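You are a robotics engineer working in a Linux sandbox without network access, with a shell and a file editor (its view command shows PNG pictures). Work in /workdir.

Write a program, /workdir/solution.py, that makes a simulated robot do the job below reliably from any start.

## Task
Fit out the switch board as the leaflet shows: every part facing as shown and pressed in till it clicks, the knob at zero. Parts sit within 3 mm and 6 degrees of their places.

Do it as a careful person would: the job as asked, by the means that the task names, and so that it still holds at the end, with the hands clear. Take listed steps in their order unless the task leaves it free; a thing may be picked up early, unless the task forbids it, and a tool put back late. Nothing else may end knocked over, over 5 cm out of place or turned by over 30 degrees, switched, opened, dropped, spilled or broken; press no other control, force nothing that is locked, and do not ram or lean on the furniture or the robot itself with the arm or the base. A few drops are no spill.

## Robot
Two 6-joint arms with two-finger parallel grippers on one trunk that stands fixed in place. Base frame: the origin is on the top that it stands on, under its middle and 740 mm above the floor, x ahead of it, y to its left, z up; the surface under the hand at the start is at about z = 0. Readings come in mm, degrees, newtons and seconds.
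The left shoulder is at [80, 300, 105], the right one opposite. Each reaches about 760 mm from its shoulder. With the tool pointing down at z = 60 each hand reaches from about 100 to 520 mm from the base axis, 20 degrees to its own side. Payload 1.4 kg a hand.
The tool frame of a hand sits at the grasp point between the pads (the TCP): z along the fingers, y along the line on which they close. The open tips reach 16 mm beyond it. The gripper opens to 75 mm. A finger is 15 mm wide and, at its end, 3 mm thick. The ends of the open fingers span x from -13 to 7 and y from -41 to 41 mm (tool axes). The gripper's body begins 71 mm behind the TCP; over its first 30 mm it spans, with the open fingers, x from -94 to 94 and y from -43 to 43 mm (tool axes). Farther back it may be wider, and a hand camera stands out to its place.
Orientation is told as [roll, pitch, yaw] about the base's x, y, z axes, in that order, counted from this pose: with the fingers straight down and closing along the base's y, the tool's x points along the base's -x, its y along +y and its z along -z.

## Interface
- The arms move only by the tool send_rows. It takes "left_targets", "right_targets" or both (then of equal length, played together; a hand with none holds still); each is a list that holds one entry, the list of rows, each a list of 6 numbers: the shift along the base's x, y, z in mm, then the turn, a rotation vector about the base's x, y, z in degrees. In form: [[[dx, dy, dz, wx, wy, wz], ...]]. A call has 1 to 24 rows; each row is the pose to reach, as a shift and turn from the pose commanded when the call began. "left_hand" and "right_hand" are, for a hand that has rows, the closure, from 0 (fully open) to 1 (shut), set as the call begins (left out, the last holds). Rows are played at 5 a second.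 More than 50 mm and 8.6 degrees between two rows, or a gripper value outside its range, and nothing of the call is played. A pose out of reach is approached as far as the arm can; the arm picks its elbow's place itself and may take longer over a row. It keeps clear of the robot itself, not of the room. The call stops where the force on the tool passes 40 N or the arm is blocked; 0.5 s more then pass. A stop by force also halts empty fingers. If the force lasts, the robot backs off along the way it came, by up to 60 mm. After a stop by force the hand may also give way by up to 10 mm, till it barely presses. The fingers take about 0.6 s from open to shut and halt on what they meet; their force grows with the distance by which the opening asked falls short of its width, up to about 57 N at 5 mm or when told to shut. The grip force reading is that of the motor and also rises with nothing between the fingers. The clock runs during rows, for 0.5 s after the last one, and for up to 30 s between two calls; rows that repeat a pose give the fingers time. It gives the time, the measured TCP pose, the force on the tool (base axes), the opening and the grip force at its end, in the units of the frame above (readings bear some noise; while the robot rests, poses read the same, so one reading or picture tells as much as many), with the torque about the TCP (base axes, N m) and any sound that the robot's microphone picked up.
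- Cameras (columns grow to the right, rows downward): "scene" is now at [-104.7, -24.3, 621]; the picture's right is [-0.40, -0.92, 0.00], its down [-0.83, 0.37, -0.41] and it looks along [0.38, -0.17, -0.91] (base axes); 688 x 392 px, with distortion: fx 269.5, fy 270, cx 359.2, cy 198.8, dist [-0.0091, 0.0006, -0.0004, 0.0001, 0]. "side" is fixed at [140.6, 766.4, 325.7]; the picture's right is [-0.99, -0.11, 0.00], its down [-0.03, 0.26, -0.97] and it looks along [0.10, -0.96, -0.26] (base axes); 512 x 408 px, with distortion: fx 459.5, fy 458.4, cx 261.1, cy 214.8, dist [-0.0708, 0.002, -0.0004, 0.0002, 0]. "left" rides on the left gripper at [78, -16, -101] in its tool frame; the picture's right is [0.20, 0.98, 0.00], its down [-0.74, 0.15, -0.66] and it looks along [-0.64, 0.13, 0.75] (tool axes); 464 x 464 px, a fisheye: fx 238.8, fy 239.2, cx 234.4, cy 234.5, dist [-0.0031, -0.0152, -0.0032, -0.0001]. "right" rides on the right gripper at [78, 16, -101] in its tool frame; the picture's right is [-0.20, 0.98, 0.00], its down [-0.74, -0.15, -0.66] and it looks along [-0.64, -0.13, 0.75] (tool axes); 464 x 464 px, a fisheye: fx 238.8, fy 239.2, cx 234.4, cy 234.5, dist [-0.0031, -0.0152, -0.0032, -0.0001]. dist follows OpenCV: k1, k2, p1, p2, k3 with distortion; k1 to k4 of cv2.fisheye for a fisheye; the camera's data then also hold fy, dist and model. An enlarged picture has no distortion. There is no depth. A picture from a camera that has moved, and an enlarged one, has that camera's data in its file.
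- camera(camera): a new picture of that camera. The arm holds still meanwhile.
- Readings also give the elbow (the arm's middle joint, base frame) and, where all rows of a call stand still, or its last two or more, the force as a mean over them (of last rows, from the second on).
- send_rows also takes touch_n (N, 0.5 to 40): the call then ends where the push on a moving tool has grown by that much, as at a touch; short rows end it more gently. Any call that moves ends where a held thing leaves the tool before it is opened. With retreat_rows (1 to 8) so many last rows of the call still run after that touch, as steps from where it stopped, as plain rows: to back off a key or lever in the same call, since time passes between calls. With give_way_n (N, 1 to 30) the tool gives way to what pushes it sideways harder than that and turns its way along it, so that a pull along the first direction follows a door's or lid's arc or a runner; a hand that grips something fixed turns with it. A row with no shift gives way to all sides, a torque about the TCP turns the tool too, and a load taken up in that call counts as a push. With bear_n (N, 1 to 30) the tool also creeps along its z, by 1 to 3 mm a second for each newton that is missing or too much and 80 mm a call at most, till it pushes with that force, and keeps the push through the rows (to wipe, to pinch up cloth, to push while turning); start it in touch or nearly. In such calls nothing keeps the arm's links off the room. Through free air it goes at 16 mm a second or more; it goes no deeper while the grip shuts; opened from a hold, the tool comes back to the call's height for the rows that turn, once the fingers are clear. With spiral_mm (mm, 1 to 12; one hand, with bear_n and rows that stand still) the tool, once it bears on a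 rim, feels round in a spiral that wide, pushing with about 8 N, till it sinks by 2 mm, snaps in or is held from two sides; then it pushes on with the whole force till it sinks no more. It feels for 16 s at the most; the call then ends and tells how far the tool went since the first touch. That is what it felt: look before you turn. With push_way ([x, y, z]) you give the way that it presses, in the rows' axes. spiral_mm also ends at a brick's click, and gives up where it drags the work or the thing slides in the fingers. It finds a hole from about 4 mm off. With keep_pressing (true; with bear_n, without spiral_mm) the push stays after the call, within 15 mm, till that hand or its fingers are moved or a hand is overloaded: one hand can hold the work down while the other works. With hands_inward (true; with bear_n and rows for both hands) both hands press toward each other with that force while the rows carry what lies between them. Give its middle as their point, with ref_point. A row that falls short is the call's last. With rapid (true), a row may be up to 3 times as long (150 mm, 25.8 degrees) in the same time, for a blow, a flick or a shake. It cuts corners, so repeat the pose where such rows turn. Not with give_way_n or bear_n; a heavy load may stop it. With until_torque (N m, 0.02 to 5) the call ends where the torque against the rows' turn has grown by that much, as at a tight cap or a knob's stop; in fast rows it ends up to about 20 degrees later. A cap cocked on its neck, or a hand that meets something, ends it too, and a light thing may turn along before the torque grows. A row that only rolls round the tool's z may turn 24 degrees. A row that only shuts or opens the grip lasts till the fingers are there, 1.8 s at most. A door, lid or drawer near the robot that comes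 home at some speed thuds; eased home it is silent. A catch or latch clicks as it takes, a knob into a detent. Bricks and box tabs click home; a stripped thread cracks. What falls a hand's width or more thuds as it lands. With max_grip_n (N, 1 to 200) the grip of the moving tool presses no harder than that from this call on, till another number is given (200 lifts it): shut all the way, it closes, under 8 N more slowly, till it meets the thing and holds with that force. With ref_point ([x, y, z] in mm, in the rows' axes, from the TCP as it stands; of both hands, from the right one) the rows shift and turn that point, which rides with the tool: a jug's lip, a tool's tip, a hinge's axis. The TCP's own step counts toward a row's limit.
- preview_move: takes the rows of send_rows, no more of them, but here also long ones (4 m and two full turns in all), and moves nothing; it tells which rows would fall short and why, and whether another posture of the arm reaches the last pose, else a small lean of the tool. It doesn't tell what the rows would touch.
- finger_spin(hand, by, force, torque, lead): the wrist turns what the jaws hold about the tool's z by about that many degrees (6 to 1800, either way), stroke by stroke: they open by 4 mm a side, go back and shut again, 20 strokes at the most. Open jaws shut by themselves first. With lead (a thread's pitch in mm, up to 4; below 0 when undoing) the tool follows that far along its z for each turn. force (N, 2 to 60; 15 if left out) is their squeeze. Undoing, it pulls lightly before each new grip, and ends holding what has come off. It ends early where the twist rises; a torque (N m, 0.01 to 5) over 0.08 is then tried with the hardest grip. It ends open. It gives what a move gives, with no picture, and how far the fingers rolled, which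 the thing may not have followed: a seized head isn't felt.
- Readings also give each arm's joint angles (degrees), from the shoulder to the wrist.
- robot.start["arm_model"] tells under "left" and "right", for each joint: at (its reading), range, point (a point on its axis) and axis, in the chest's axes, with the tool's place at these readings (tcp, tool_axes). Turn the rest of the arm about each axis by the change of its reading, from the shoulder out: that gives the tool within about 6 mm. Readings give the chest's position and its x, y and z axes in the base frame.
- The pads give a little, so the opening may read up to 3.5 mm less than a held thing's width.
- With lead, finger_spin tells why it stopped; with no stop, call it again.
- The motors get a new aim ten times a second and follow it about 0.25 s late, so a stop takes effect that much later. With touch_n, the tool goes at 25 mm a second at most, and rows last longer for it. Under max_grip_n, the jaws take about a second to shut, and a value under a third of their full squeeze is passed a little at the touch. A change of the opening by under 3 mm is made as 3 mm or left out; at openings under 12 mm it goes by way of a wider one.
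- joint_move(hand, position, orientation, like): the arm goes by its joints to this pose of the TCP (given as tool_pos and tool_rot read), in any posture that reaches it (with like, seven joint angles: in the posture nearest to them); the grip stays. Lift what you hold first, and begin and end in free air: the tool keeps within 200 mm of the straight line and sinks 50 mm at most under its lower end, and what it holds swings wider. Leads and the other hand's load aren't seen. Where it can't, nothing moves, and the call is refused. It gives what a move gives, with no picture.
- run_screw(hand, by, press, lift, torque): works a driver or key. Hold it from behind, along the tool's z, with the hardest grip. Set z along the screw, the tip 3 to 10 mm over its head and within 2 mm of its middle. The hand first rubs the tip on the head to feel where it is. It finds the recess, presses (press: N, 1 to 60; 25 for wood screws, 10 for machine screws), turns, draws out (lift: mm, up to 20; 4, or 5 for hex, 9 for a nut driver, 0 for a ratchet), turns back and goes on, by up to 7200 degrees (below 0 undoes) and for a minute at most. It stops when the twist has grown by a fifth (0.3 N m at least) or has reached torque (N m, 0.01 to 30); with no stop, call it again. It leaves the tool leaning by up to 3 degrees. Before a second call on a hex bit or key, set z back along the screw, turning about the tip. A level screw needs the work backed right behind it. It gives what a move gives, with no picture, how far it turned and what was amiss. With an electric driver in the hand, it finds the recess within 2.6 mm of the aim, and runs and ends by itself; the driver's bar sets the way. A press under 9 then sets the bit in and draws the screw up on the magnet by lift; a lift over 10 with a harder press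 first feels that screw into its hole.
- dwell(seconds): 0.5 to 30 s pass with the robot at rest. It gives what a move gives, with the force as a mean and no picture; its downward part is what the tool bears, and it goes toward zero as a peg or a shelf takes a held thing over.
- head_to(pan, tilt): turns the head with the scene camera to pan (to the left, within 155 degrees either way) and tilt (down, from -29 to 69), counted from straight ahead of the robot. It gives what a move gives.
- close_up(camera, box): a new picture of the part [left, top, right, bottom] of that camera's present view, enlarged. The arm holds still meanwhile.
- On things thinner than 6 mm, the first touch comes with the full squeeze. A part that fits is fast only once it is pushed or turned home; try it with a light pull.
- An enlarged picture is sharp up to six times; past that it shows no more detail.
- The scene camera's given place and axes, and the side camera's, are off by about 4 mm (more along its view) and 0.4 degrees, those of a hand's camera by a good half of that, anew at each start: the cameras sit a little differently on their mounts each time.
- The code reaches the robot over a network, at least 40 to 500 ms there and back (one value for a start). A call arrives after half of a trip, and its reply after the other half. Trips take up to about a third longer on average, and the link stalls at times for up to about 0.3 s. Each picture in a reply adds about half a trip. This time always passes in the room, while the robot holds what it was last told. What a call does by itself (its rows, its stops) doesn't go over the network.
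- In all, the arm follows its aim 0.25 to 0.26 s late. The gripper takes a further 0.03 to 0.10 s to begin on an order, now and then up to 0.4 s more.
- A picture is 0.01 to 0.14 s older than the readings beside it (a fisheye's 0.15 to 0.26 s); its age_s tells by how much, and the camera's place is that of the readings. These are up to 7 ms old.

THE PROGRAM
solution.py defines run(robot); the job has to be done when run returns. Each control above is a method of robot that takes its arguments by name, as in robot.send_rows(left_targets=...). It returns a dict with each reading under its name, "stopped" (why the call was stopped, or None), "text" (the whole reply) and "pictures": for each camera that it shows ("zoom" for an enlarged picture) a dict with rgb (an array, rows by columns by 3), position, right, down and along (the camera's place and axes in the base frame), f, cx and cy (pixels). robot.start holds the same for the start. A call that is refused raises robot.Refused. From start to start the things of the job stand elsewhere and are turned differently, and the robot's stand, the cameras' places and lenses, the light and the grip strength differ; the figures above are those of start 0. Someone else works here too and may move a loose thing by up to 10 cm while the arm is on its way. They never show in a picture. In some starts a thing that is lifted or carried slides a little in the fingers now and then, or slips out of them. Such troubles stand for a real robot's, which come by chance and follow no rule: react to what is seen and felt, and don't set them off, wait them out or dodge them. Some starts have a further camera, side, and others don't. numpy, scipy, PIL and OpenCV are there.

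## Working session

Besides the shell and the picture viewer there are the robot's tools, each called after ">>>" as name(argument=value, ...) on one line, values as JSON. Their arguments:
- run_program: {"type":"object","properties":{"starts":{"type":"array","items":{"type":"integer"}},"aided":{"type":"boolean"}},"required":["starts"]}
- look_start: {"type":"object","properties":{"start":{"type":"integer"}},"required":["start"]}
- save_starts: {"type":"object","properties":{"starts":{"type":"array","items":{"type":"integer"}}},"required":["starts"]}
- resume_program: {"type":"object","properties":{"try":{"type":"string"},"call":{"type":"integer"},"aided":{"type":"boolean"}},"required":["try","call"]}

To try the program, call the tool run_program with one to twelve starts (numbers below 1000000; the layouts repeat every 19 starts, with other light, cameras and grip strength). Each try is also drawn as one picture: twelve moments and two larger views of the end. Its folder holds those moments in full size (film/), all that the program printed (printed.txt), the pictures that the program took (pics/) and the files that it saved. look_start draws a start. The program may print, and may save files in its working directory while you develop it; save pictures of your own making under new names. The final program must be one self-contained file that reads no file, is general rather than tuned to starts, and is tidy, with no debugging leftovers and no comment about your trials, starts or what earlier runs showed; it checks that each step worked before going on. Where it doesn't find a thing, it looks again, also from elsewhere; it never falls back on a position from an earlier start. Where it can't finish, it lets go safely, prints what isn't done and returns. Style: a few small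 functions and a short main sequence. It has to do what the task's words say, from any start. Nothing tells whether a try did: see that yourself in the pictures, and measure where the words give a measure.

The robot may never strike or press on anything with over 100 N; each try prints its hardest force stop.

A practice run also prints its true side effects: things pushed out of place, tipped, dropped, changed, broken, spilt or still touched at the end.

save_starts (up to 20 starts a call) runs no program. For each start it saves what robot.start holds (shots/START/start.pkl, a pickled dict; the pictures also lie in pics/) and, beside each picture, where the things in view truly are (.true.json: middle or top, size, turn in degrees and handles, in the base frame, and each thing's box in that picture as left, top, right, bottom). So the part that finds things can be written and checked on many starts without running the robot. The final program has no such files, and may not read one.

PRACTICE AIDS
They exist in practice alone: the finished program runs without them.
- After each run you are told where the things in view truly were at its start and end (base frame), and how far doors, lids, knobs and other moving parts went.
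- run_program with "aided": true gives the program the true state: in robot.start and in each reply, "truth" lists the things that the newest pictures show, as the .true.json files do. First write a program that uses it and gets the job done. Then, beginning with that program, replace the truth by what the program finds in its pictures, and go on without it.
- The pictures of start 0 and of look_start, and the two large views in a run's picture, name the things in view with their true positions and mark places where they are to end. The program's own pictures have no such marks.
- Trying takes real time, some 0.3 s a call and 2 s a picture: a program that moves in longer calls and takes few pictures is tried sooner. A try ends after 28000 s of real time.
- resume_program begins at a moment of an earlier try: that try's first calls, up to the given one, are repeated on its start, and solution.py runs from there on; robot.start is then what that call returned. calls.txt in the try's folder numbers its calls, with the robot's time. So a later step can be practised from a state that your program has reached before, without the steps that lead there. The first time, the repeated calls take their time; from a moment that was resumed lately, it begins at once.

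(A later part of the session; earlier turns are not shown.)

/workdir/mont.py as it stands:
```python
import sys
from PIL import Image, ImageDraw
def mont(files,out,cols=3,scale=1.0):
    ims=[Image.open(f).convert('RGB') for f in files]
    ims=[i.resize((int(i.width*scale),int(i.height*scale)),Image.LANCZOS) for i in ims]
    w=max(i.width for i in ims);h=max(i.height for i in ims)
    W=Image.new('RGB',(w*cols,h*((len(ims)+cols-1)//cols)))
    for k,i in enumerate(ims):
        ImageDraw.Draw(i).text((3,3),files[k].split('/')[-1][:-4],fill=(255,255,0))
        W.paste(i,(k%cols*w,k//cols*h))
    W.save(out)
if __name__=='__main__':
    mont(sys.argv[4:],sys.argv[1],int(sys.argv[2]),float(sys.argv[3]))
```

View /workdir/pics/m1.png

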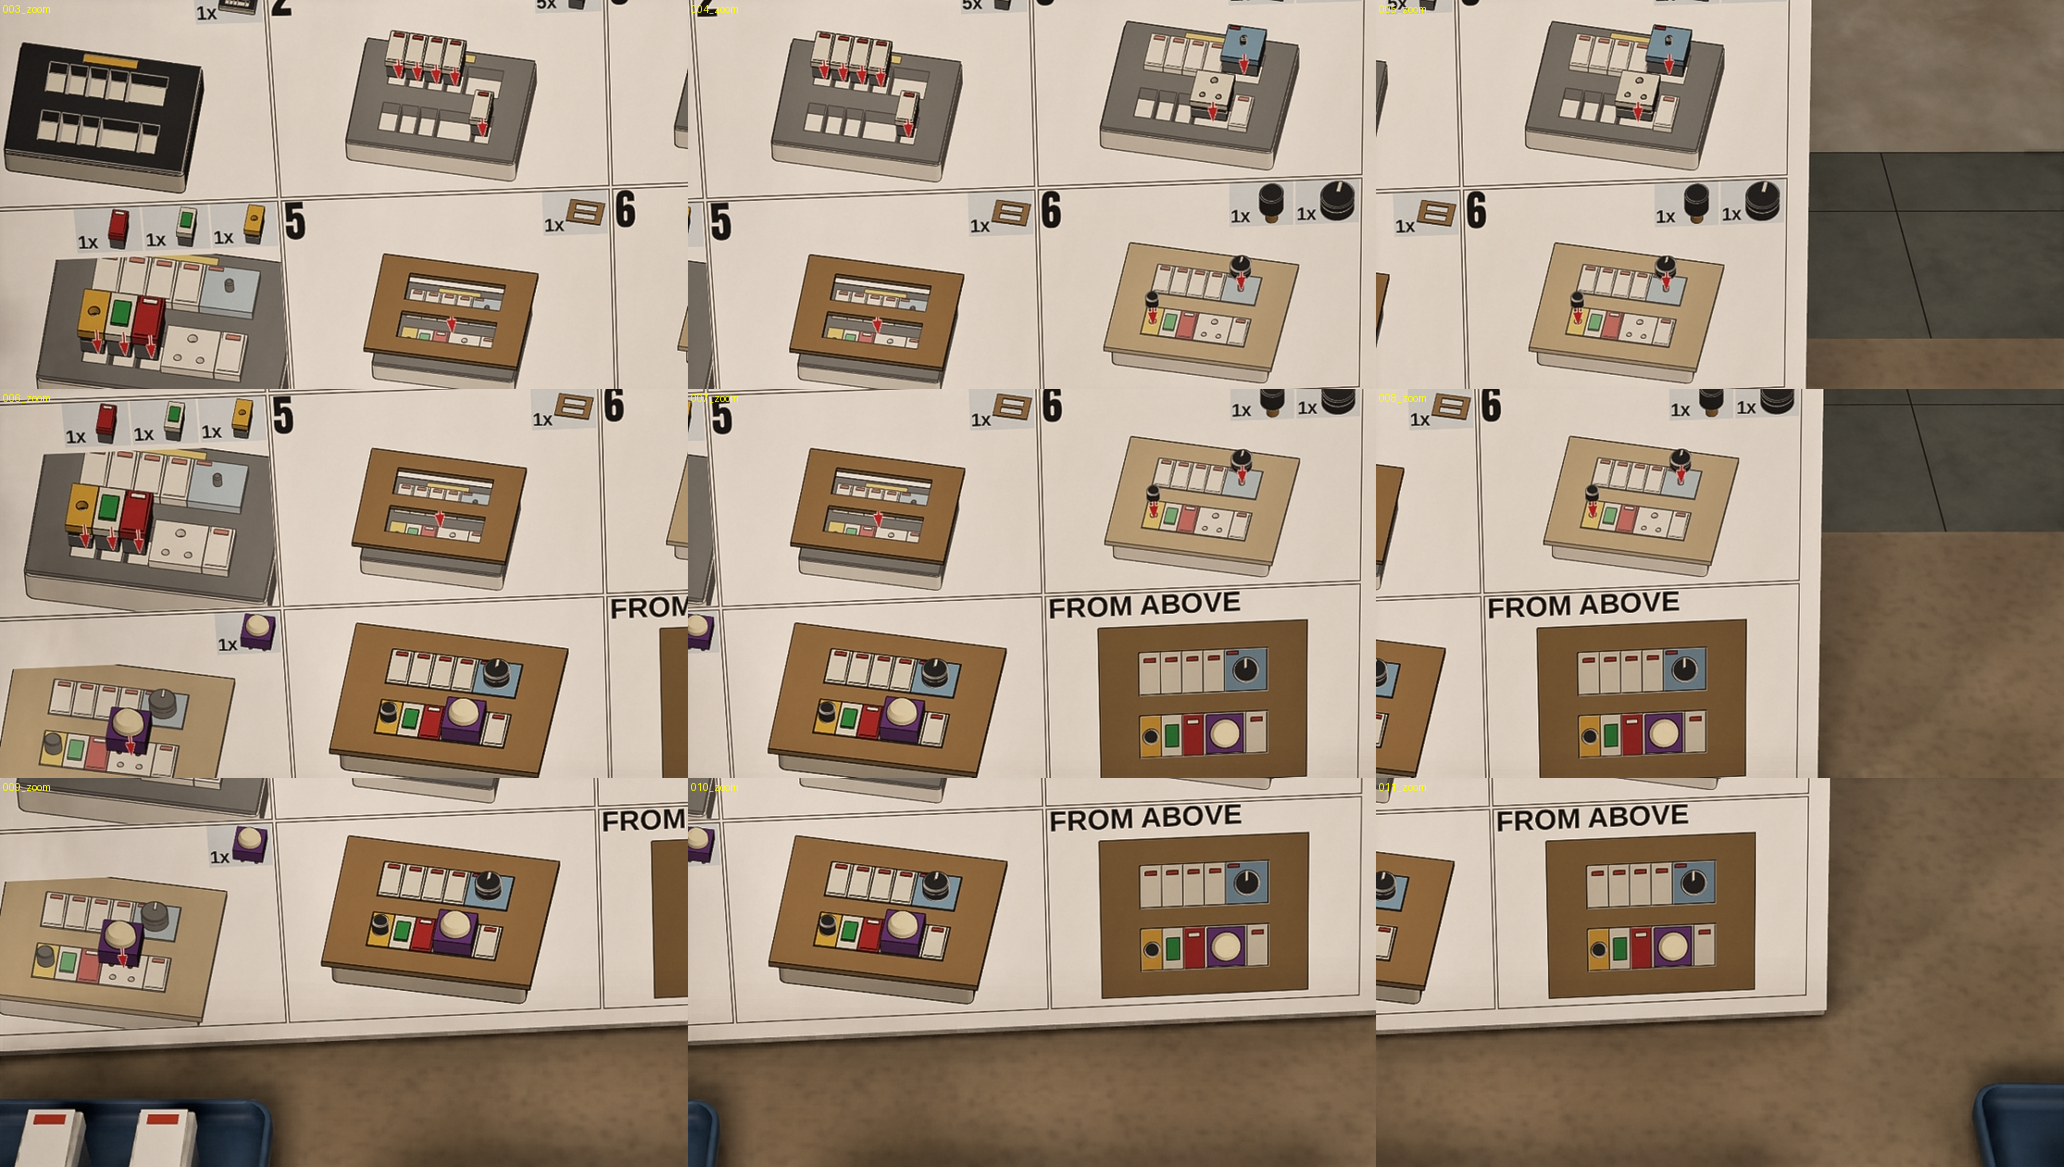

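View /workdir/pics/m2.png

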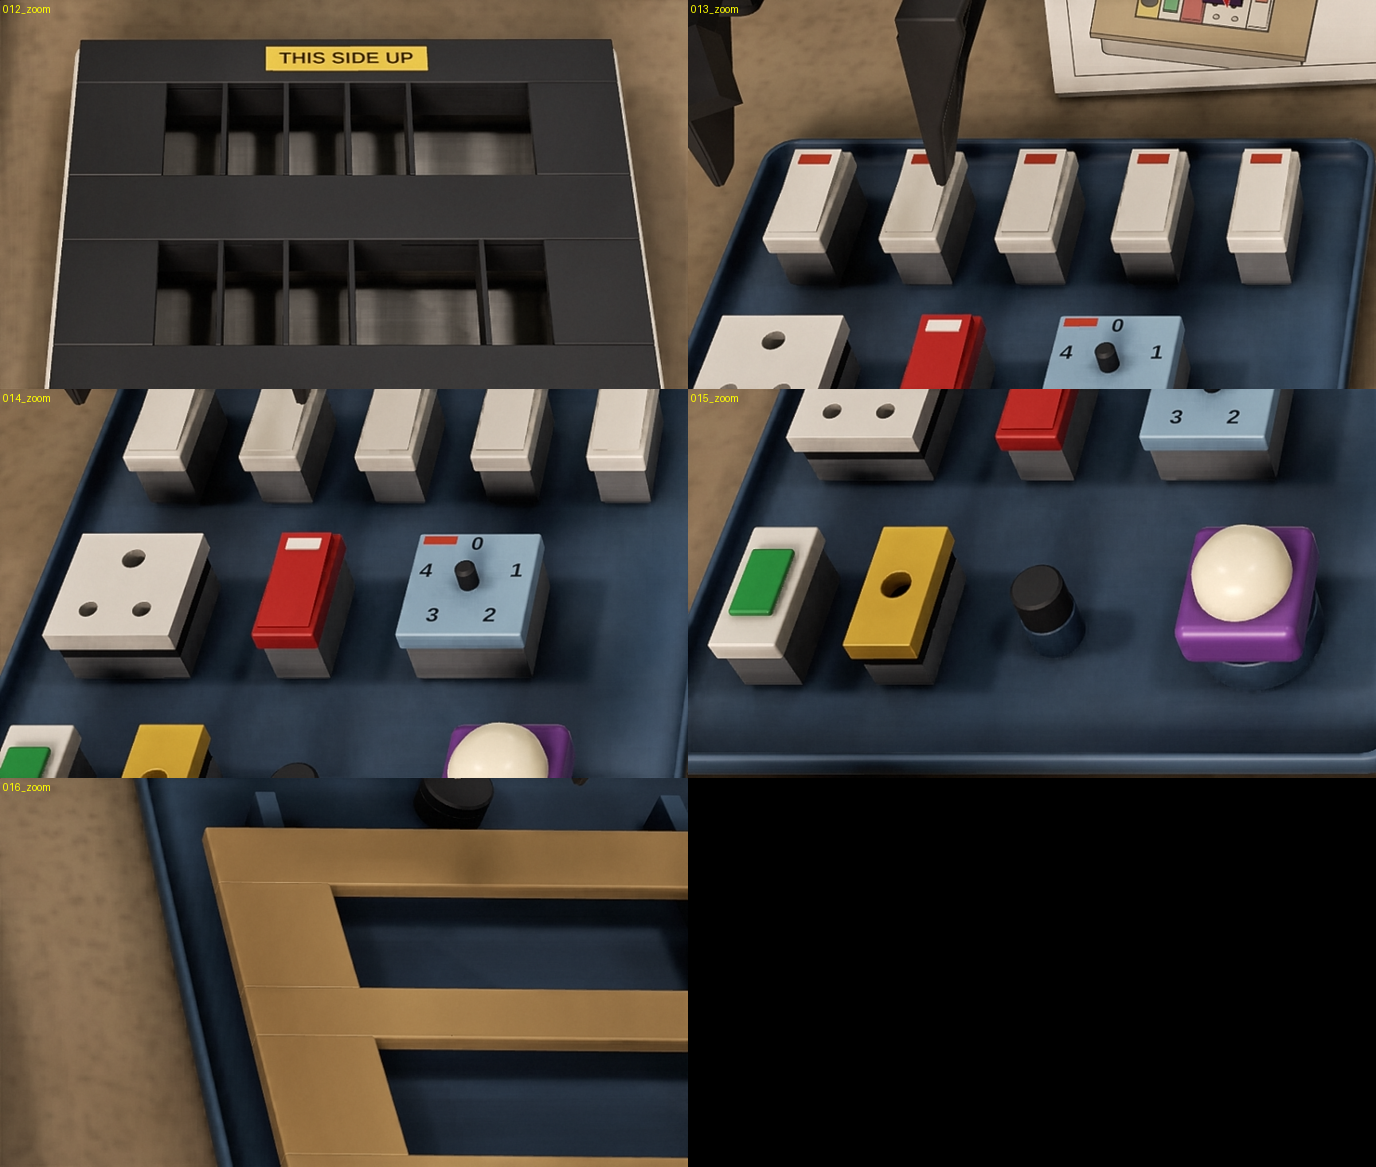

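```bash
cd /workdir; cat > solution.py <<'EOF'
import numpy as np
from scipy.spatial.transform import Rotation as Rot
R0=np.diag([-1.,1,-1])
def pose(r,h):
    return np.array(r[h+'_tool_pos']), Rot.from_euler('xyz',r[h+'_tool_rot'],degrees=True).as_matrix()@R0
def show(r,h,tag=''):
    print(tag,r['t'],r[h+'_tool_pos'],r[h+'_tool_rot'],'F',r[h+'_wrist_force'],'q',r[h+'_joint angles'],r['stopped'])
def run(robot):
    r=robot.start
    h='left'
    def rel(d,w=(0,0,0),n=None,hold=0,**k):
        d=np.array(d,float);w=np.array(w,float)
        n=n or int(max(1,np.ceil(np.linalg.norm(d)/30),np.ceil(np.linalg.norm(w)/8)))
        rows=[list(np.r_[d,w]*(i+1)/n) for i in range(n)]
        rows+= [rows[-1]]*hold
        return robot.send_rows(**{h+'_targets':[rows]},**k)
    def goto(p,yaw,tilt=0):
        nonlocal r
        P,R=pose(r,h)
        Rt=Rot.from_euler('z',yaw,degrees=True).as_matrix()@Rot.from_euler('y',-tilt,degrees=True).as_matrix()@R0
        r=rel(np.array(p)-P,Rot.from_matrix(Rt@R.T).as_rotvec(degrees=True))
        show(r,h,'goto')
    goto([360,250,130],-90)
    print(r['text']); print(r['pictures'].keys())
    goto([360,250,130],-90)
    goto([360,250,130],-90)
    robot.camera(camera='left')
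    for d in ([1,0,0],)*8+([-1,0,0],)*10+([0,1,0],)*8+([0,-1,0],)*10+([0,0,1],)*8+([0,0,-1],)*10:
        r=rel(d); show(r,h,str(d))
    for w in ([0,0,1],)*4+([0,0,-1],)*6+([1,0,0],)*4+([-1,0,0],)*6+([0,1,0],)*4+([0,-1,0],)*6:
        r=rel([0,0,0],w); show(r,h,'w'+str(w))
    goto([360,263,90],-90)
    robot.camera(camera='left')
    robot.close_up(camera='left',box=[132,100,332,300])
    robot.camera(camera='scene')
    robot.camera(camera='side')
    goto([360,263,130],-90)
    goto([340,20,110],-90,10)
    robot.camera(camera='left')
    robot.close_up(camera='left',box=[132,100,332,300])
    robot.camera(camera='scene')
    robot.camera(camera='side')
EOF
```

```text
(no output)
```

>>> run_program(starts=[7])

```text
start 7: the program ran to its end; ended at 93 s after 99 calls; force stops 0; side effects: none; picture: runs/004_start7/film.png
truly, at the start (base frame, mm): surface box middle [340.0, -20.0, 19.0], turned -90.0 degrees; switch module middle [440.0, 333.0, 23.0], turned -90.0 degrees; switch module middle [440.0, 289.0, 23.0], turned -90.0 degrees; switch module middle [440.0, 245.0, 23.0], turned -90.0 degrees; switch module middle [440.0, 201.0, 23.0], turned -90.0 degrees; switch module middle [440.0, 157.0, 23.0], turned -90.0 degrees; fan regulator module middle [360.0, 201.0, 26.0], turned -90.0 degrees; socket module middle [360.0, 325.0, 21.0], turned -90.0 degrees; fuse module middle [280.0, 291.0, 21.0], turned -90.0 degrees; pilot lamp module middle [280.0, 335.0, 22.0], turned -90.0 degrees; geyser switch module middle [360.0, 263.0, 23.0], turned -90.0 degrees; cover plate middle [347.0, -334.0, 28.0], turned -91.0 degrees; regulator knob middle [465.0, -335.0, 13.0], turned -91.0 degrees; fuse carrier middle [280.0, 245.0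, 21.0], turned -90.0 degrees; night lamp middle [280.0, 175.0, 32.0], turned -90.0 degrees; module tray middle [360.0, 245.0, 11.0], turned -90.0 degrees
truly, at the end (base frame, mm): surface box middle [340.0, -20.0, 19.0], turned -90.0 degrees; switch module middle [440.0, 333.0, 23.0], turned -90.0 degrees; switch module middle [440.0, 289.0, 23.0], turned -90.0 degrees; switch module middle [440.0, 245.0, 23.0], turned -90.0 degrees; switch module middle [440.0, 201.0, 23.0], turned -90.0 degrees; switch module middle [440.0, 157.0, 23.0], turned -90.0 degrees; fan regulator module middle [360.0, 201.0, 26.0], turned -90.0 degrees; socket module middle [360.0, 325.0, 21.0], turned -90.0 degrees; fuse module middle [280.0, 291.0, 21.0], turned -90.0 degrees; pilot lamp module middle [280.0, 335.0, 22.0], turned -90.0 degrees; geyser switch module middle [360.0, 263.0, 23.0], turned -90.0 degrees; cover plate middle [347.0, -334.0, 28.0], turned -91.0 degrees; regulator knob middle [465.0, -335.0, 13.0], turned -91.0 degrees; fuse carrier middle [280.0, 245.0, 21.0], turned -90.0 degrees; night lamp middle [280.0, 175.0, 32.0], turned -90.0 degrees; cover plate tray middle [367.0, -334.0, 12.0], turned -91.0 degrees
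, 0, 0] 69.9 [359.4, 247.5, 133.2] [1.5, 3.4, -93.7] F [0.8, 0.6, 0.5] q [20.0, 8.1, 0.0, 94.7, 76.7, 93.7, -73.8] None
w[-1, 0, 0] 70.8 [359.7, 248.0, 133.4] [1.6, 3.5, -93.6] F [1.5, -0.1, 2.7] q [19.9, 8.1, 0.0, 94.7, 76.6, 93.8, -73.8] None
w[-1, 0, 0] 71.8 [360.0, 249.0, 133.4] [1.6, 3.3, -93.4] F [3.4, -2.4, 2.1] q [19.6, 8.1, 0.0, 94.7, 76.6, 93.6, -73.9] None
w[-1, 0, 0] 72.7 [359.6, 248.7, 132.6] [1.5, 2.7, -93.2] F [1.9, -2.1, 2.6] q [19.4, 8.1, 0.0, 94.7, 76.6, 93.0, -73.9] None
w[-1, 0, 0] 73.7 [359.4, 249.1, 131.6] [1.1, 1.6, -92.8] F [1.9, -1.8, 1.9] q [18.7, 8.0, 0.0, 94.8, 76.6, 91.9, -74.2] None
w[-1, 0, 0] 74.6 [360.2, 249.5, 129.8] [1.0, 0.7, -92.9] F [4.3, -2.3, 2.2] q [18.1, 8.0, 0.0, 95.0, 76.1, 90.9, -74.9] None
w[-1, 0, 0] 75.8 [359.7, 248.1, 129.4] [0.8, -0.2, -93.1] F [5.1, -3.0, 2.0] q [17.9, 8.0, 0.0, 95.0, 76.1, 90.1, -75.3] None
w[0, 1, 0] 76.7 [358.9, 248.3, 128.4] [0.6, -0.4, -93.1] F [0.6, -1.5, -1.0] q [17.7, 7.9, 0.0, 95.2, 76.1, 89.7, -75.4] None
w[0, 1, 0] 77.7 [357.8, 249.2, 129.7] [0.2, -0.8, -92.8] F [-4.7, 0.6, -3.6] q [17.4, 8.0, 0.0, 94.9, 76.8, 89.3, -75.4] None
w[0, 1, 0] 78.6 [356.2, 249.2, 131.5] [-0.2, -0.8, -92.9] F [-4.9, 1.1, -3.0] q [17.4, 8.0, 0.0, 94.5, 77.5, 89.2, -75.5] None
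w[0, 1, 0] 79.5 [357.8, 249.8, 132.5] [-1.2, -1.2, -93.0] F [-5.8, 0.2, -2.5] q [16.9, 9.1, 0.0, 92.9, 78.9, 88.6, -76.2] None
w[0, -1, 0] 80.5 [357.3, 249.8, 132.8] [-1.3, -1.2, -93.1] F [-1.8, -0.8, -1.9] q [16.9, 9.0, 0.0, 92.9, 79.1, 88.5, -76.2] None
w[0, -1, 0] 81.4 [358.8, 249.2, 133.3] [-0.8, -1.2, -93.1] F [3.8, -1.3, 2.0] q [16.9, 9.0, 0.0, 92.8, 78.7, 88.6, -76.2] None
w[0, -1, 0] 82.4 [359.0, 248.0, 129.2] [-0.7, -1.2, -93.3] F [5.4, -0.9, 2.0] q [17.2, 9.0, 0.0, 93.8, 77.7, 88.7, -76.1] None
w[0, -1, 0] 83.4 [358.7, 248.1, 127.9] [0.0, -1.3, -93.3] F [5.2, -1.1, 2.9] q [17.3, 8.3, 0.0, 94.8, 76.6, 88.7, -76.1] None
w[0, -1, 0] 84.3 [358.5, 248.1, 128.7] [1.0, -1.5, -93.4] F [4.8, -1.4, 2.3] q [17.3, 7.2, 0.0, 95.8, 75.6, 88.7, -76.1] None
w[0, -1, 0] 85.3 [359.6, 247.2, 128.9] [2.1, -1.6, -93.6] F [5.2, -1.0, 1.9] q [17.5, 6.5, 0.0, 96.6, 74.4, 89.0, -76.0] None
goto 86.4 [357.2, 261.0, 100.8] [1.5, -0.5, -91.0] F [0.3, -0.5, 2.0] q [15.6, 6.6, 0.0, 103.1, 68.8, 89.9, -75.4] None
goto 88.7 [364.9, 261.0, 121.2] [2.2, -0.4, -90.1] F [-4.7, -0.3, -0.6] q [15.3, 7.5, 0.0, 97.4, 72.8, 90.2, -74.8] None
goto 91.3 [341.9, 26.8, 113.3] [-0.5, -9.0, -90.3] F [-5.2, 5.4, -3.3] q [45.7, 28.7, 0.0, 70.2, 75.0, 83.3, -44.3] None
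```

```bash
cd /workdir; d=$(ls -d runs/* | tail -1); cat $d/printed.txt | cut -c1-170; ls $d/pics/*.png
```

```text
goto 3.1 [358.6, 249.3, 126.6] [-1.3, -0.4, -87.5] F [6.0, -0.6, 3.5] q [17.1, 10.4, 0.0, 92.8, 77.9, 89.2, -70.5] None
t: 3.1
left_tool_pos: [358.6, 249.3, 126.6]
left_tool_rot: [-1.3, -0.4, -87.5]
left_wrist_force: [6.0, -0.6, 3.5]
left_wrist_torque: [-0.04, 0.1, 0.02]
left_width: 75.1
left_gripper_force: 0.1
left_joint angles: [17.1, 10.4, 0.0, 92.8, 77.9, 89.2, -70.5]
left_elbow: [125.0, 279.8, 365.1]
right_tool_pos: [398.3, -292.7, 121.1]
right_tool_rot: [0.7, 1.0, -0.1]
right_wrist_force: [0.6, -0.3, -0.1]
right_wrist_torque: [0.01, 0.01, 0.02]
right_width: 75.1
right_gripper_force: 0.0
right_joint angles: [0.7, 25.8, 0.0, 73.9, 81.3, 89.3, 0.9]
right_elbow: [195.0, -298.1, 343.1]
left joints allow a turn about the tool's z of: [40.0, -200.0]
chest position: [-0.0, 0.1, 105.0]
chest axes: [[1.0, 0.0, 0.0], [0.0, 1.0, 0.0], [0.0, 0.0, 1.0]]
head pan, tilt: [-1.9, 45.3]
dict_keys([])
goto 4.0 [360.7, 250.3, 130.0] [-0.3, -0.1, -91.1] F [5.2, -1.2, 2.2] q [17.3, 9.4, 0.0, 93.3, 77.6, 89.8, -73.8] None
goto 5.0 [360.7, 249.7, 129.3] [0.1, 0.1, -91.5] F [7.0, -0.8, 1.8] q [17.5, 9.0, 0.0, 93.9, 77.0, 90.1, -74.0] None
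[1, 0, 0] 6.2 [360.9, 249.7, 129.2] [0.2, 0.1, -91.5] F [4.3, -0.4, 1.8] q [17.5, 9.0, 0.0, 93.9, 76.9, 90.1, -74.0] None
[1, 0, 0] 7.2 [361.4, 250.3, 129.2] [0.3, 0.0, -91.5] F [4.2, -1.8, 1.6] q [17.4, 9.0, 0.0, 94.0, 76.8, 90.1, -74.0] None
[1, 0, 0] 8.1 [361.7, 250.4, 129.1] [0.4, 0.0, -91.4] F [3.1, -0.7, 1.6] q [17.4, 9.0, 0.0, 94.0, 76.7, 90.1, -74.0] None
[1, 0, 0] 9.1 [361.7, 250.5, 129.1] [0.4, 0.0, -91.4] F [1.8, -0.2, 0.3] q [17.4, 9.0, 0.0, 94.0, 76.7, 90.1, -74.0] None
[1, 0, 0] 10.0 [361.7, 250.4, 129.0] [0.4, 0.0, -91.5] F [1.1, 0.4, 0.7] q [17.4, 9.0, 0.0, 94.0, 76.7, 90.1, -74.0] None
[1, 0, 0] 10.9 [361.7, 250.4, 128.9] [0.4, 0.0, -91.5] F [-0.8, 0.6, -1.1] q [17.4, 9.0, 0.0, 94.0, 76.6, 90.1, -74.0] None
[1, 0, 0] 11.9 [361.7, 250.5, 128.9] [0.3, 0.1, -91.4] F [-2.0, 0.1, -1.7] q [17.4, 9.0, 0.0, 94.0, 76.7, 90.1, -74.1] None
[1, 0, 0] 12.8 [361.8, 250.8, 128.9] [0.4, 0.1, -91.4] F [-3.2, 0.3, -2.1] q [17.3, 9.0, 0.0, 94.0, 76.7, 90.1, -74.1] None
[-1, 0, 0] 13.8 [361.9, 250.8, 129.0] [0.4, 0.1, -91.4] F [-3.0, 0.9, -3.3] q [17.3, 9.0, 0.0, 94.0, 76.7, 90.2, -74.1] None
[-1, 0, 0] 14.7 [362.0, 250.6, 128.9] [0.4, 0.0, -91.4] F [-1.6, -0.4, -2.3] q [17.4, 9.0, 0.0, 94.0, 76.7, 90.2, -74.1] None
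[-1, 0, 0] 15.7 [361.7, 249.8, 129.3] [0.4, 0.0, -91.5] F [0.0, 1.1, -0.2] q [17.5, 9.0, 0.0, 93.9, 76.7, 90.2, -74.0] None
[-1, 0, 0] 16.6 [361.7, 249.8, 129.5] [0.5, 0.0, -91.5] F [0.9, -0.8, -0.4] q [17.5, 9.0, 0.0, 93.9, 76.7, 90.2, -74.0] None
[-1, 0, 0] 17.5 [361.7, 249.7, 129.6] [0.5, 0.0, -91.5] F [1.6, 0.1, -0.2] q [17.5, 9.0, 0.0, 93.9, 76.7, 90.2, -74.0] None
[-1, 0, 0] 18.4 [361.7, 249.6, 129.7] [0.5, 0.0, -91.5] F [4.1, 0.4, 1.2] q [17.5, 8.9, 0.0, 93.9, 76.7, 90.2, -74.0] None
[-1, 0, 0] 19.4 [361.5, 249.4, 129.8] [0.5, 0.0, -91.5] F [2.6, 0.7, 0.4] q [17.5, 8.9, 0.0, 93.9, 76.7, 90.2, -74.0] None
[-1, 0, 0] 20.3 [361.8, 249.5, 130.1] [0.5, 0.0, -91.5] F [4.0, -0.5, 0.6] q [17.5, 8.9, 0.0, 93.9, 76.7, 90.2, -74.0] None
[-1, 0, 0] 21.2 [361.9, 249.5, 130.1] [0.5, 0.0, -91.5] F [5.4, -0.5, 1.9] q [17.5, 8.9, 0.0, 93.9, 76.7, 90.2, -74.0] None
[-1, 0, 0] 22.1 [361.3, 249.7, 130.5] [0.6, 0.0, -91.5] F [6.8, -1.4, 2.7] q [17.5, 8.7, 0.0, 94.0, 76.7, 90.2, -74.0] None
[0, 1, 0] 23.1 [361.2, 250.2, 130.3] [0.5, 0.0, -91.5] F [5.1, -1.6, 1.6] q [17.5, 8.7, 0.0, 94.0, 76.7, 90.2, -74.0] None
[0, 1, 0] 24.0 [360.4, 250.5, 130.6] [0.6, 0.0, -91.5] F [5.4, -1.4, 1.9] q [17.4, 8.5, 0.0, 94.2, 76.7, 90.2, -74.0] None
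[0, 1, 0] 24.9 [360.0, 251.6, 129.7] [0.4, 0.1, -91.3] F [5.6, -2.0, 2.4] q [17.3, 8.5, 0.0, 94.4, 76.7, 90.2, -74.1] None
[0, 1, 0] 25.8 [359.6, 252.0, 129.8] [0.4, 0.1, -91.3] F [5.3, -2.3, 2.9] q [17.2, 8.4, 0.0, 94.5, 76.7, 90.2, -74.1] None
[0, 1, 0] 26.8 [359.5, 252.3, 130.0] [0.5, 0.1, -91.3] F [5.5, -2.3, 2.9] q [17.2, 8.3, 0.0, 94.5, 76.7, 90.2, -74.1] None
[0, 1, 0] 27.7 [359.0, 252.6, 129.5] [0.4, 0.1, -91.3] F [5.2, -3.0, 2.7] q [17.2, 8.3, 0.0, 94.6, 76.7, 90.2, -74.1] None
[0, 1, 0] 28.6 [359.0, 254.0, 129.6] [0.3, 0.1, -91.1] F [4.5, -3.2, 2.1] q [16.9, 8.3, 0.0, 94.7, 76.7, 90.2, -74.2] None
[0, 1, 0] 29.6 [359.5, 255.4, 129.6] [0.3, 0.1, -91.1] F [5.5, -2.5, 2.6] q [16.7, 8.3, 0.0, 94.7, 76.7, 90.2, -74.4] None
[0, -1, 0] 30.5 [359.4, 255.2, 129.9] [0.4, 0.1, -91.2] F [4.7, -2.0, 1.7] q [16.7, 8.2, 0.0, 94.7, 76.7, 90.2, -74.4] None
[0, -1, 0] 31.5 [359.1, 255.1, 129.5] [0.3, 0.1, -91.2] F [5.0, -2.1, 1.9] q [16.7, 8.2, 0.0, 94.8, 76.7, 90.2, -74.4] None
[0, -1, 0] 32.4 [358.8, 253.9, 129.3] [0.3, 0.1, -91.3] F [4.9, -1.0, 2.1] q [17.0, 8.2, 0.0, 94.8, 76.7, 90.2, -74.4] None
[0, -1, 0] 33.4 [358.8, 253.9, 129.3] [0.3, 0.1, -91.3] F [3.7, -1.1, 2.0] q [17.0, 8.2, 0.0, 94.8, 76.7, 90.2, -74.4] None
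[0, -1, 0] 34.3 [358.6, 253.4, 129.3] [0.3, 0.1, -91.4] F [3.5, -0.4, 0.7] q [17.1, 8.2, 0.0, 94.8, 76.7, 90.2, -74.4] None
[0, -1, 0] 35.3 [358.4, 252.4, 129.4] [0.3, 0.1, -91.6] F [3.5, -0.8, 1.4] q [17.3, 8.2, 0.0, 94.8, 76.7, 90.2, -74.3] None
[0, -1, 0] 36.3 [358.3, 252.2, 129.4] [0.3, 0.1, -91.6] F [4.2, 0.0, 1.5] q [17.3, 8.2, 0.0, 94.8, 76.7, 90.2, -74.3] None
[0, -1, 0] 37.2 [358.1, 251.1, 129.6] [0.3, 0.1, -91.7] F [4.8, 0.3, 2.2] q [17.5, 8.2, 0.0, 94.8, 76.7, 90.2, -74.2] None
[0, -1, 0] 38.1 [357.6, 249.9, 129.5] [0.4, 0.1, -91.7] F [3.5, -1.1, 1.9] q [17.7, 8.2, 0.0, 94.8, 76.7, 90.2, -74.0] None
[0, -1, 0] 39.1 [357.4, 249.1, 129.4] [0.3, 0.1, -91.7] F [1.8, -0.4, 0.5] q [17.9, 8.2, 0.0, 94.9, 76.7, 90.2, -73.9] None
[0, 0, 1] 40.0 [357.2, 249.1, 129.5] [0.3, 0.1, -91.7] F [2.3, 0.6, 0.1] q [17.9, 8.2, 0.0, 94.9, 76.7, 90.2, -73.8] None
[0, 0, 1] 41.0 [357.1, 249.1, 129.6] [0.3, 0.1, -91.7] F [2.2, 0.4, 0.2] q [17.9, 8.1, 0.0, 94.8, 76.7, 90.2, -73.8] None
[0, 0, 1] 42.0 [357.0, 249.1, 129.6] [0.3, 0.1, -91.7] F [0.2, 0.5, -1.8] q [17.9, 8.1, 0.0, 94.8, 76.8, 90.2, -73.8] None
[0, 0, 1] 42.9 [356.9, 249.2, 129.7] [0.3, 0.2, -91.7] F [-1.0, 0.7, -2.1] q [17.9, 8.1, 0.0, 94.8, 76.8, 90.2, -73.8] None
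[0, 0, 1] 43.8 [356.9, 249.3, 130.1] [0.2, 0.2, -91.7] F [-1.1, 0.1, -2.7] q [17.9, 8.1, 0.0, 94.8, 76.9, 90.2, -73.8] None
[0, 0, 1] 44.7 [356.8, 248.9, 130.2] [0.3, 0.2, -91.7] F [-1.0, 2.2, -2.8] q [18.0, 8.1, 0.0, 94.8, 76.9, 90.2, -73.7] None
[0, 0, 1] 45.6 [356.9, 248.8, 130.4] [0.3, 0.1, -91.7] F [-1.6, 1.2, -3.5] q [18.0, 8.1, 0.0, 94.7, 76.9, 90.2, -73.7] None
[0, 0, 1] 46.6 [357.0, 249.0, 132.2] [0.4, 0.1, -91.7] F [-0.8, 1.3, -3.9] q [18.0, 8.1, 0.0, 94.3, 77.3, 90.2, -73.7] None
[0, 0, -1] 47.5 [357.7, 248.7, 133.1] [0.5, 0.1, -91.7] F [-0.3, 0.6, -2.3] q [18.0, 8.1, 0.0, 94.1, 77.3, 90.2, -73.7] None
[0, 0, -1] 48.5 [357.9, 248.6, 133.1] [0.5, 0.1, -91.7] F [-0.7, 0.5, -1.6] q [18.0, 8.1, 0.0, 94.1, 77.3, 90.2, -73.7] None
[0, 0, -1] 49.4 [358.0, 248.4, 133.2] [0.6, 0.1, -91.7] F [1.0, 0.9, -1.1] q [18.0, 8.1, 0.0, 94.1, 77.2, 90.2, -73.7] None
[0, 0, -1] 50.4 [358.2, 248.4, 133.3] [0.7, 0.1, -91.7] F [0.6, 0.7, -1.1] q [18.0, 8.1, 0.0, 94.1, 77.2, 90.2, -73.7] None
[0, 0, -1] 51.3 [358.3, 248.0, 132.9] [0.7, 0.1, -91.7] F [2.6, 0.0, -0.1] q [18.0, 8.1, 0.0, 94.1, 77.2, 90.2, -73.7] None
[0, 0, -1] 52.2 [358.4, 248.0, 132.9] [0.7, 0.0, -91.7] F [1.8, -0.1, 0.6] q [18.0, 8.1, 0.0, 94.1, 77.1, 90.3, -73.7] None
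[0, 0, -1] 53.2 [358.5, 248.0, 132.9] [0.8, 0.0, -91.7] F [2.5, 0.1, 0.9] q [18.0, 8.1, 0.0, 94.1, 77.1, 90.3, -73.7] None
[0, 0, -1] 54.1 [358.9, 248.0, 132.9] [0.9, 0.0, -91.7] F [3.7, -1.0, 1.8] q [18.0, 8.1, 0.0, 94.1, 77.0, 90.3, -73.7] None
[0, 0, -1] 55.1 [359.2, 247.9, 132.8] [0.9, 0.0, -91.7] F [4.3, -0.8, 2.3] q [18.0, 8.1, 0.0, 94.2, 76.9, 90.3, -73.7] None
[0, 0, -1] 56.2 [359.0, 248.1, 131.7] [0.9, 0.0, -91.7] F [3.4, -1.1, 2.4] q [18.0, 8.1, 0.0, 94.4, 76.6, 90.3, -73.7] None
w[0, 0, 1] 57.2 [358.7, 247.8, 131.5] [0.9, 0.0, -91.3] F [2.7, 0.3, 1.4] q [18.0, 8.1, 0.0, 94.5, 76.6, 90.3, -73.3] None
w[0, 0, 1] 58.1 [357.9, 248.0, 131.4] [0.9, 0.0, -90.2] F [0.9, -0.2, 0.7] q [18.0, 8.1, 0.0, 94.5, 76.6, 90.3, -72.2] None
w[0, 0, 1] 59.0 [357.3, 248.1, 131.2] [0.9, 0.0, -89.3] F [0.5, 0.5, 0.5] q [18.0, 8.1, 0.0, 94.5, 76.6, 90.3, -71.3] None
w[0, 0, 1] 60.3 [356.4, 248.3, 131.2] [0.8, 0.0, -88.3] F [-1.7, 0.7, -1.9] q [18.0, 8.1, 0.0, 94.5, 76.6, 90.3, -70.4] None
w[0, 0, -1] 61.2 [356.4, 247.8, 131.5] [0.9, 0.0, -88.0] F [0.6, 1.1, -0.4] q [18.0, 8.1, 0.0, 94.5, 76.5, 90.3, -70.0] None
w[0, 0, -1] 62.2 [356.4, 248.1, 131.4] [0.9, 0.0, -88.2] F [0.4, -1.0, 0.2] q [18.0, 8.1, 0.0, 94.5, 76.5, 90.3, -70.2] None
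w[0, 0, -1] 63.1 [357.1, 247.5, 131.4] [0.9, 0.0, -89.2] F [0.5, -0.8, 0.0] q [18.1, 8.1, 0.0, 94.5, 76.6, 90.3, -71.1] None
w[0, 0, -1] 64.0 [357.9, 247.7, 131.5] [0.9, 0.0, -90.3] F [2.9, -1.5, 1.5] q [18.1, 8.1, 0.0, 94.5, 76.6, 90.3, -72.3] None
w[0, 0, -1] 65.0 [358.9, 247.6, 131.5] [0.9, 0.0, -91.4] F [2.2, -0.6, 2.0] q [18.1, 8.1, 0.0, 94.5, 76.6, 90.3, -73.3] None
w[0, 0, -1] 66.0 [359.3, 247.6, 131.5] [0.9, 0.0, -92.1] F [2.9, -0.4, 2.0] q [18.1, 8.1, 0.0, 94.5, 76.6, 90.3, -74.0] None
w[1, 0, 0] 67.0 [359.4, 247.3, 131.9] [1.0, 0.6, -92.5] F [2.5, 0.3, 2.0] q [18.4, 8.1, 0.0, 94.5, 76.6, 90.9, -74.0] None
w[1, 0, 0] 67.9 [359.3, 247.6, 132.2] [1.2, 1.6, -92.9] F [2.3, 0.7, 2.0] q [18.9, 8.1, 0.0, 94.6, 76.6, 91.8, -74.0] None
w[1, 0, 0] 68.9 [359.4, 247.5, 132.2] [1.3, 2.4, -93.3] F [1.3, 0.5, 0.8] q [19.4, 8.1, 0.0, 94.7, 76.6, 92.7, -73.9] None
w[1, 0, 0] 69.9 [359.4, 247.5, 133.2] [1.5, 3.4, -93.7] F [0.8, 0.6, 0.5] q [20.0, 8.1, 0.0, 94.7, 76.7, 93.7, -73.8] None
w[-1, 0, 0] 70.8 [359.7, 248.0, 133.4] [1.6, 3.5, -93.6] F [1.5, -0.1, 2.7] q [19.9, 8.1, 0.0, 94.7, 76.6, 93.8, -73.8] None
w[-1, 0, 0] 71.8 [360.0, 249.0, 133.4] [1.6, 3.3, -93.4] F [3.4, -2.4, 2.1] q [19.6, 8.1, 0.0, 94.7, 76.6, 93.6, -73.9] None
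w[-1, 0, 0] 72.7 [359.6, 248.7, 132.6] [1.5, 2.7, -93.2] F [1.9, -2.1, 2.6] q [19.4, 8.1, 0.0, 94.7, 76.6, 93.0, -73.9] None
w[-1, 0, 0] 73.7 [359.4, 249.1, 131.6] [1.1, 1.6, -92.8] F [1.9, -1.8, 1.9] q [18.7, 8.0, 0.0, 94.8, 76.6, 91.9, -74.2] None
w[-1, 0, 0] 74.6 [360.2, 249.5, 129.8] [1.0, 0.7, -92.9] F [4.3, -2.3, 2.2] q [18.1, 8.0, 0.0, 95.0, 76.1, 90.9, -74.9] None
w[-1, 0, 0] 75.8 [359.7, 248.1, 129.4] [0.8, -0.2, -93.1] F [5.1, -3.0, 2.0] q [17.9, 8.0, 0.0, 95.0, 76.1, 90.1, -75.3] None
w[0, 1, 0] 76.7 [358.9, 248.3, 128.4] [0.6, -0.4, -93.1] F [0.6, -1.5, -1.0] q [17.7, 7.9, 0.0, 95.2, 76.1, 89.7, -75.4] None
w[0, 1, 0] 77.7 [357.8, 249.2, 129.7] [0.2, -0.8, -92.8] F [-4.7, 0.6, -3.6] q [17.4, 8.0, 0.0, 94.9, 76.8, 89.3, -75.4] None
w[0, 1, 0] 78.6 [356.2, 249.2, 131.5] [-0.2, -0.8, -92.9] F [-4.9, 1.1, -3.0] q [17.4, 8.0, 0.0, 94.5, 77.5, 89.2, -75.5] None
w[0, 1, 0] 79.5 [357.8, 249.8, 132.5] [-1.2, -1.2, -93.0] F [-5.8, 0.2, -2.5] q [16.9, 9.1, 0.0, 92.9, 78.9, 88.6, -76.2] None
w[0, -1, 0] 80.5 [357.3, 249.8, 132.8] [-1.3, -1.2, -93.1] F [-1.8, -0.8, -1.9] q [16.9, 9.0, 0.0, 92.9, 79.1, 88.5, -76.2] None
w[0, -1, 0] 81.4 [358.8, 249.2, 133.3] [-0.8, -1.2, -93.1] F [3.8, -1.3, 2.0] q [16.9, 9.0, 0.0, 92.8, 78.7, 88.6, -76.2] None
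w[0, -1, 0] 82.4 [359.0, 248.0, 129.2] [-0.7, -1.2, -93.3] F [5.4, -0.9, 2.0] q [17.2, 9.0, 0.0, 93.8, 77.7, 88.7, -76.1] None
w[0, -1, 0] 83.4 [358.7, 248.1, 127.9] [0.0, -1.3, -93.3] F [5.2, -1.1, 2.9] q [17.3, 8.3, 0.0, 94.8, 76.6, 88.7, -76.1] None
w[0, -1, 0] 84.3 [358.5, 248.1, 128.7] [1.0, -1.5, -93.4] F [4.8, -1.4, 2.3] q [17.3, 7.2, 0.0, 95.8, 75.6, 88.7, -76.1] None
w[0, -1, 0] 85.3 [359.6, 247.2, 128.9] [2.1, -1.6, -93.6] F [5.2, -1.0, 1.9] q [17.5, 6.5, 0.0, 96.6, 74.4, 89.0, -76.0] None
goto 86.4 [357.2, 261.0, 100.8] [1.5, -0.5, -91.0] F [0.3, -0.5, 2.0] q [15.6, 6.6, 0.0, 103.1, 68.8, 89.9, -75.4] None
goto 88.7 [364.9, 261.0, 121.2] [2.2, -0.4, -90.1] F [-4.7, -0.3, -0.6] q [15.3, 7.5, 0.0, 97.4, 72.8, 90.2, -74.8] None
goto 91.3 [341.9, 26.8, 113.3] [-0.5, -9.0, -90.3] F [-5.2, 5.4, -3.3] q [45.7, 28.7, 0.0, 70.2, 75.0, 83.3, -44.3] None
runs/004_start7/pics/000_left.png
runs/004_start7/pics/000_right.png
runs/004_start7/pics/000_scene.png
runs/004_start7/pics/000_side.png
runs/004_start7/pics/004_left.png
runs/004_start7/pics/105_left.png
runs/004_start7/pics/106_zoom.png
runs/004_start7/pics/107_scene.png
runs/004_start7/pics/108_side.png
runs/004_start7/pics/111_left.png
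runs/004_start7/pics/112_zoom.png
runs/004_start7/pics/113_scene.png
runs/004_start7/pics/114_side.png
```

```bash
cd /workdir; p=runs/004_start7/pics; python3 mont.py pics/m1.png 4 1 $p/105_left.png $p/106_zoom.png $p/107_scene.png $p/108_side.png $p/111_left.png $p/112_zoom.png $p/113_scene.png $p/114_side.png; cat $p/105_left.json $p/106_zoom.json; tail -5 runs/004_start7/calls.txt | cut -c1-300
```

```text
{"position": [341.9, 340.0, 201.2], "right": [0.9814, 0.1888, 0.0358], "down": [0.1169, -0.7343, 0.6687], "along": [0.1526, -0.652, -0.7428], "f": 238.8, "cx": 234.4, "cy": 234.5, "fy": 239.2, "dist": [-0.0031, -0.0152, -0.0032, -0.0001], "model": "fisheye", "age_s": 0.177}{"position": [342.1, 340.0, 201.1], "right": [0.9813, 0.1893, 0.0373], "down": [0.1162, -0.7342, 0.6689], "along": [0.1541, -0.6519, -0.7425], "f": 456.3, "cx": 238.3, "cy": 319.5, "age_s": 0.182}95 91.3 s send_rows
96 91.5 s camera
97 91.8 s close_up
98 92.2 s camera
99 92.5 s camera
```

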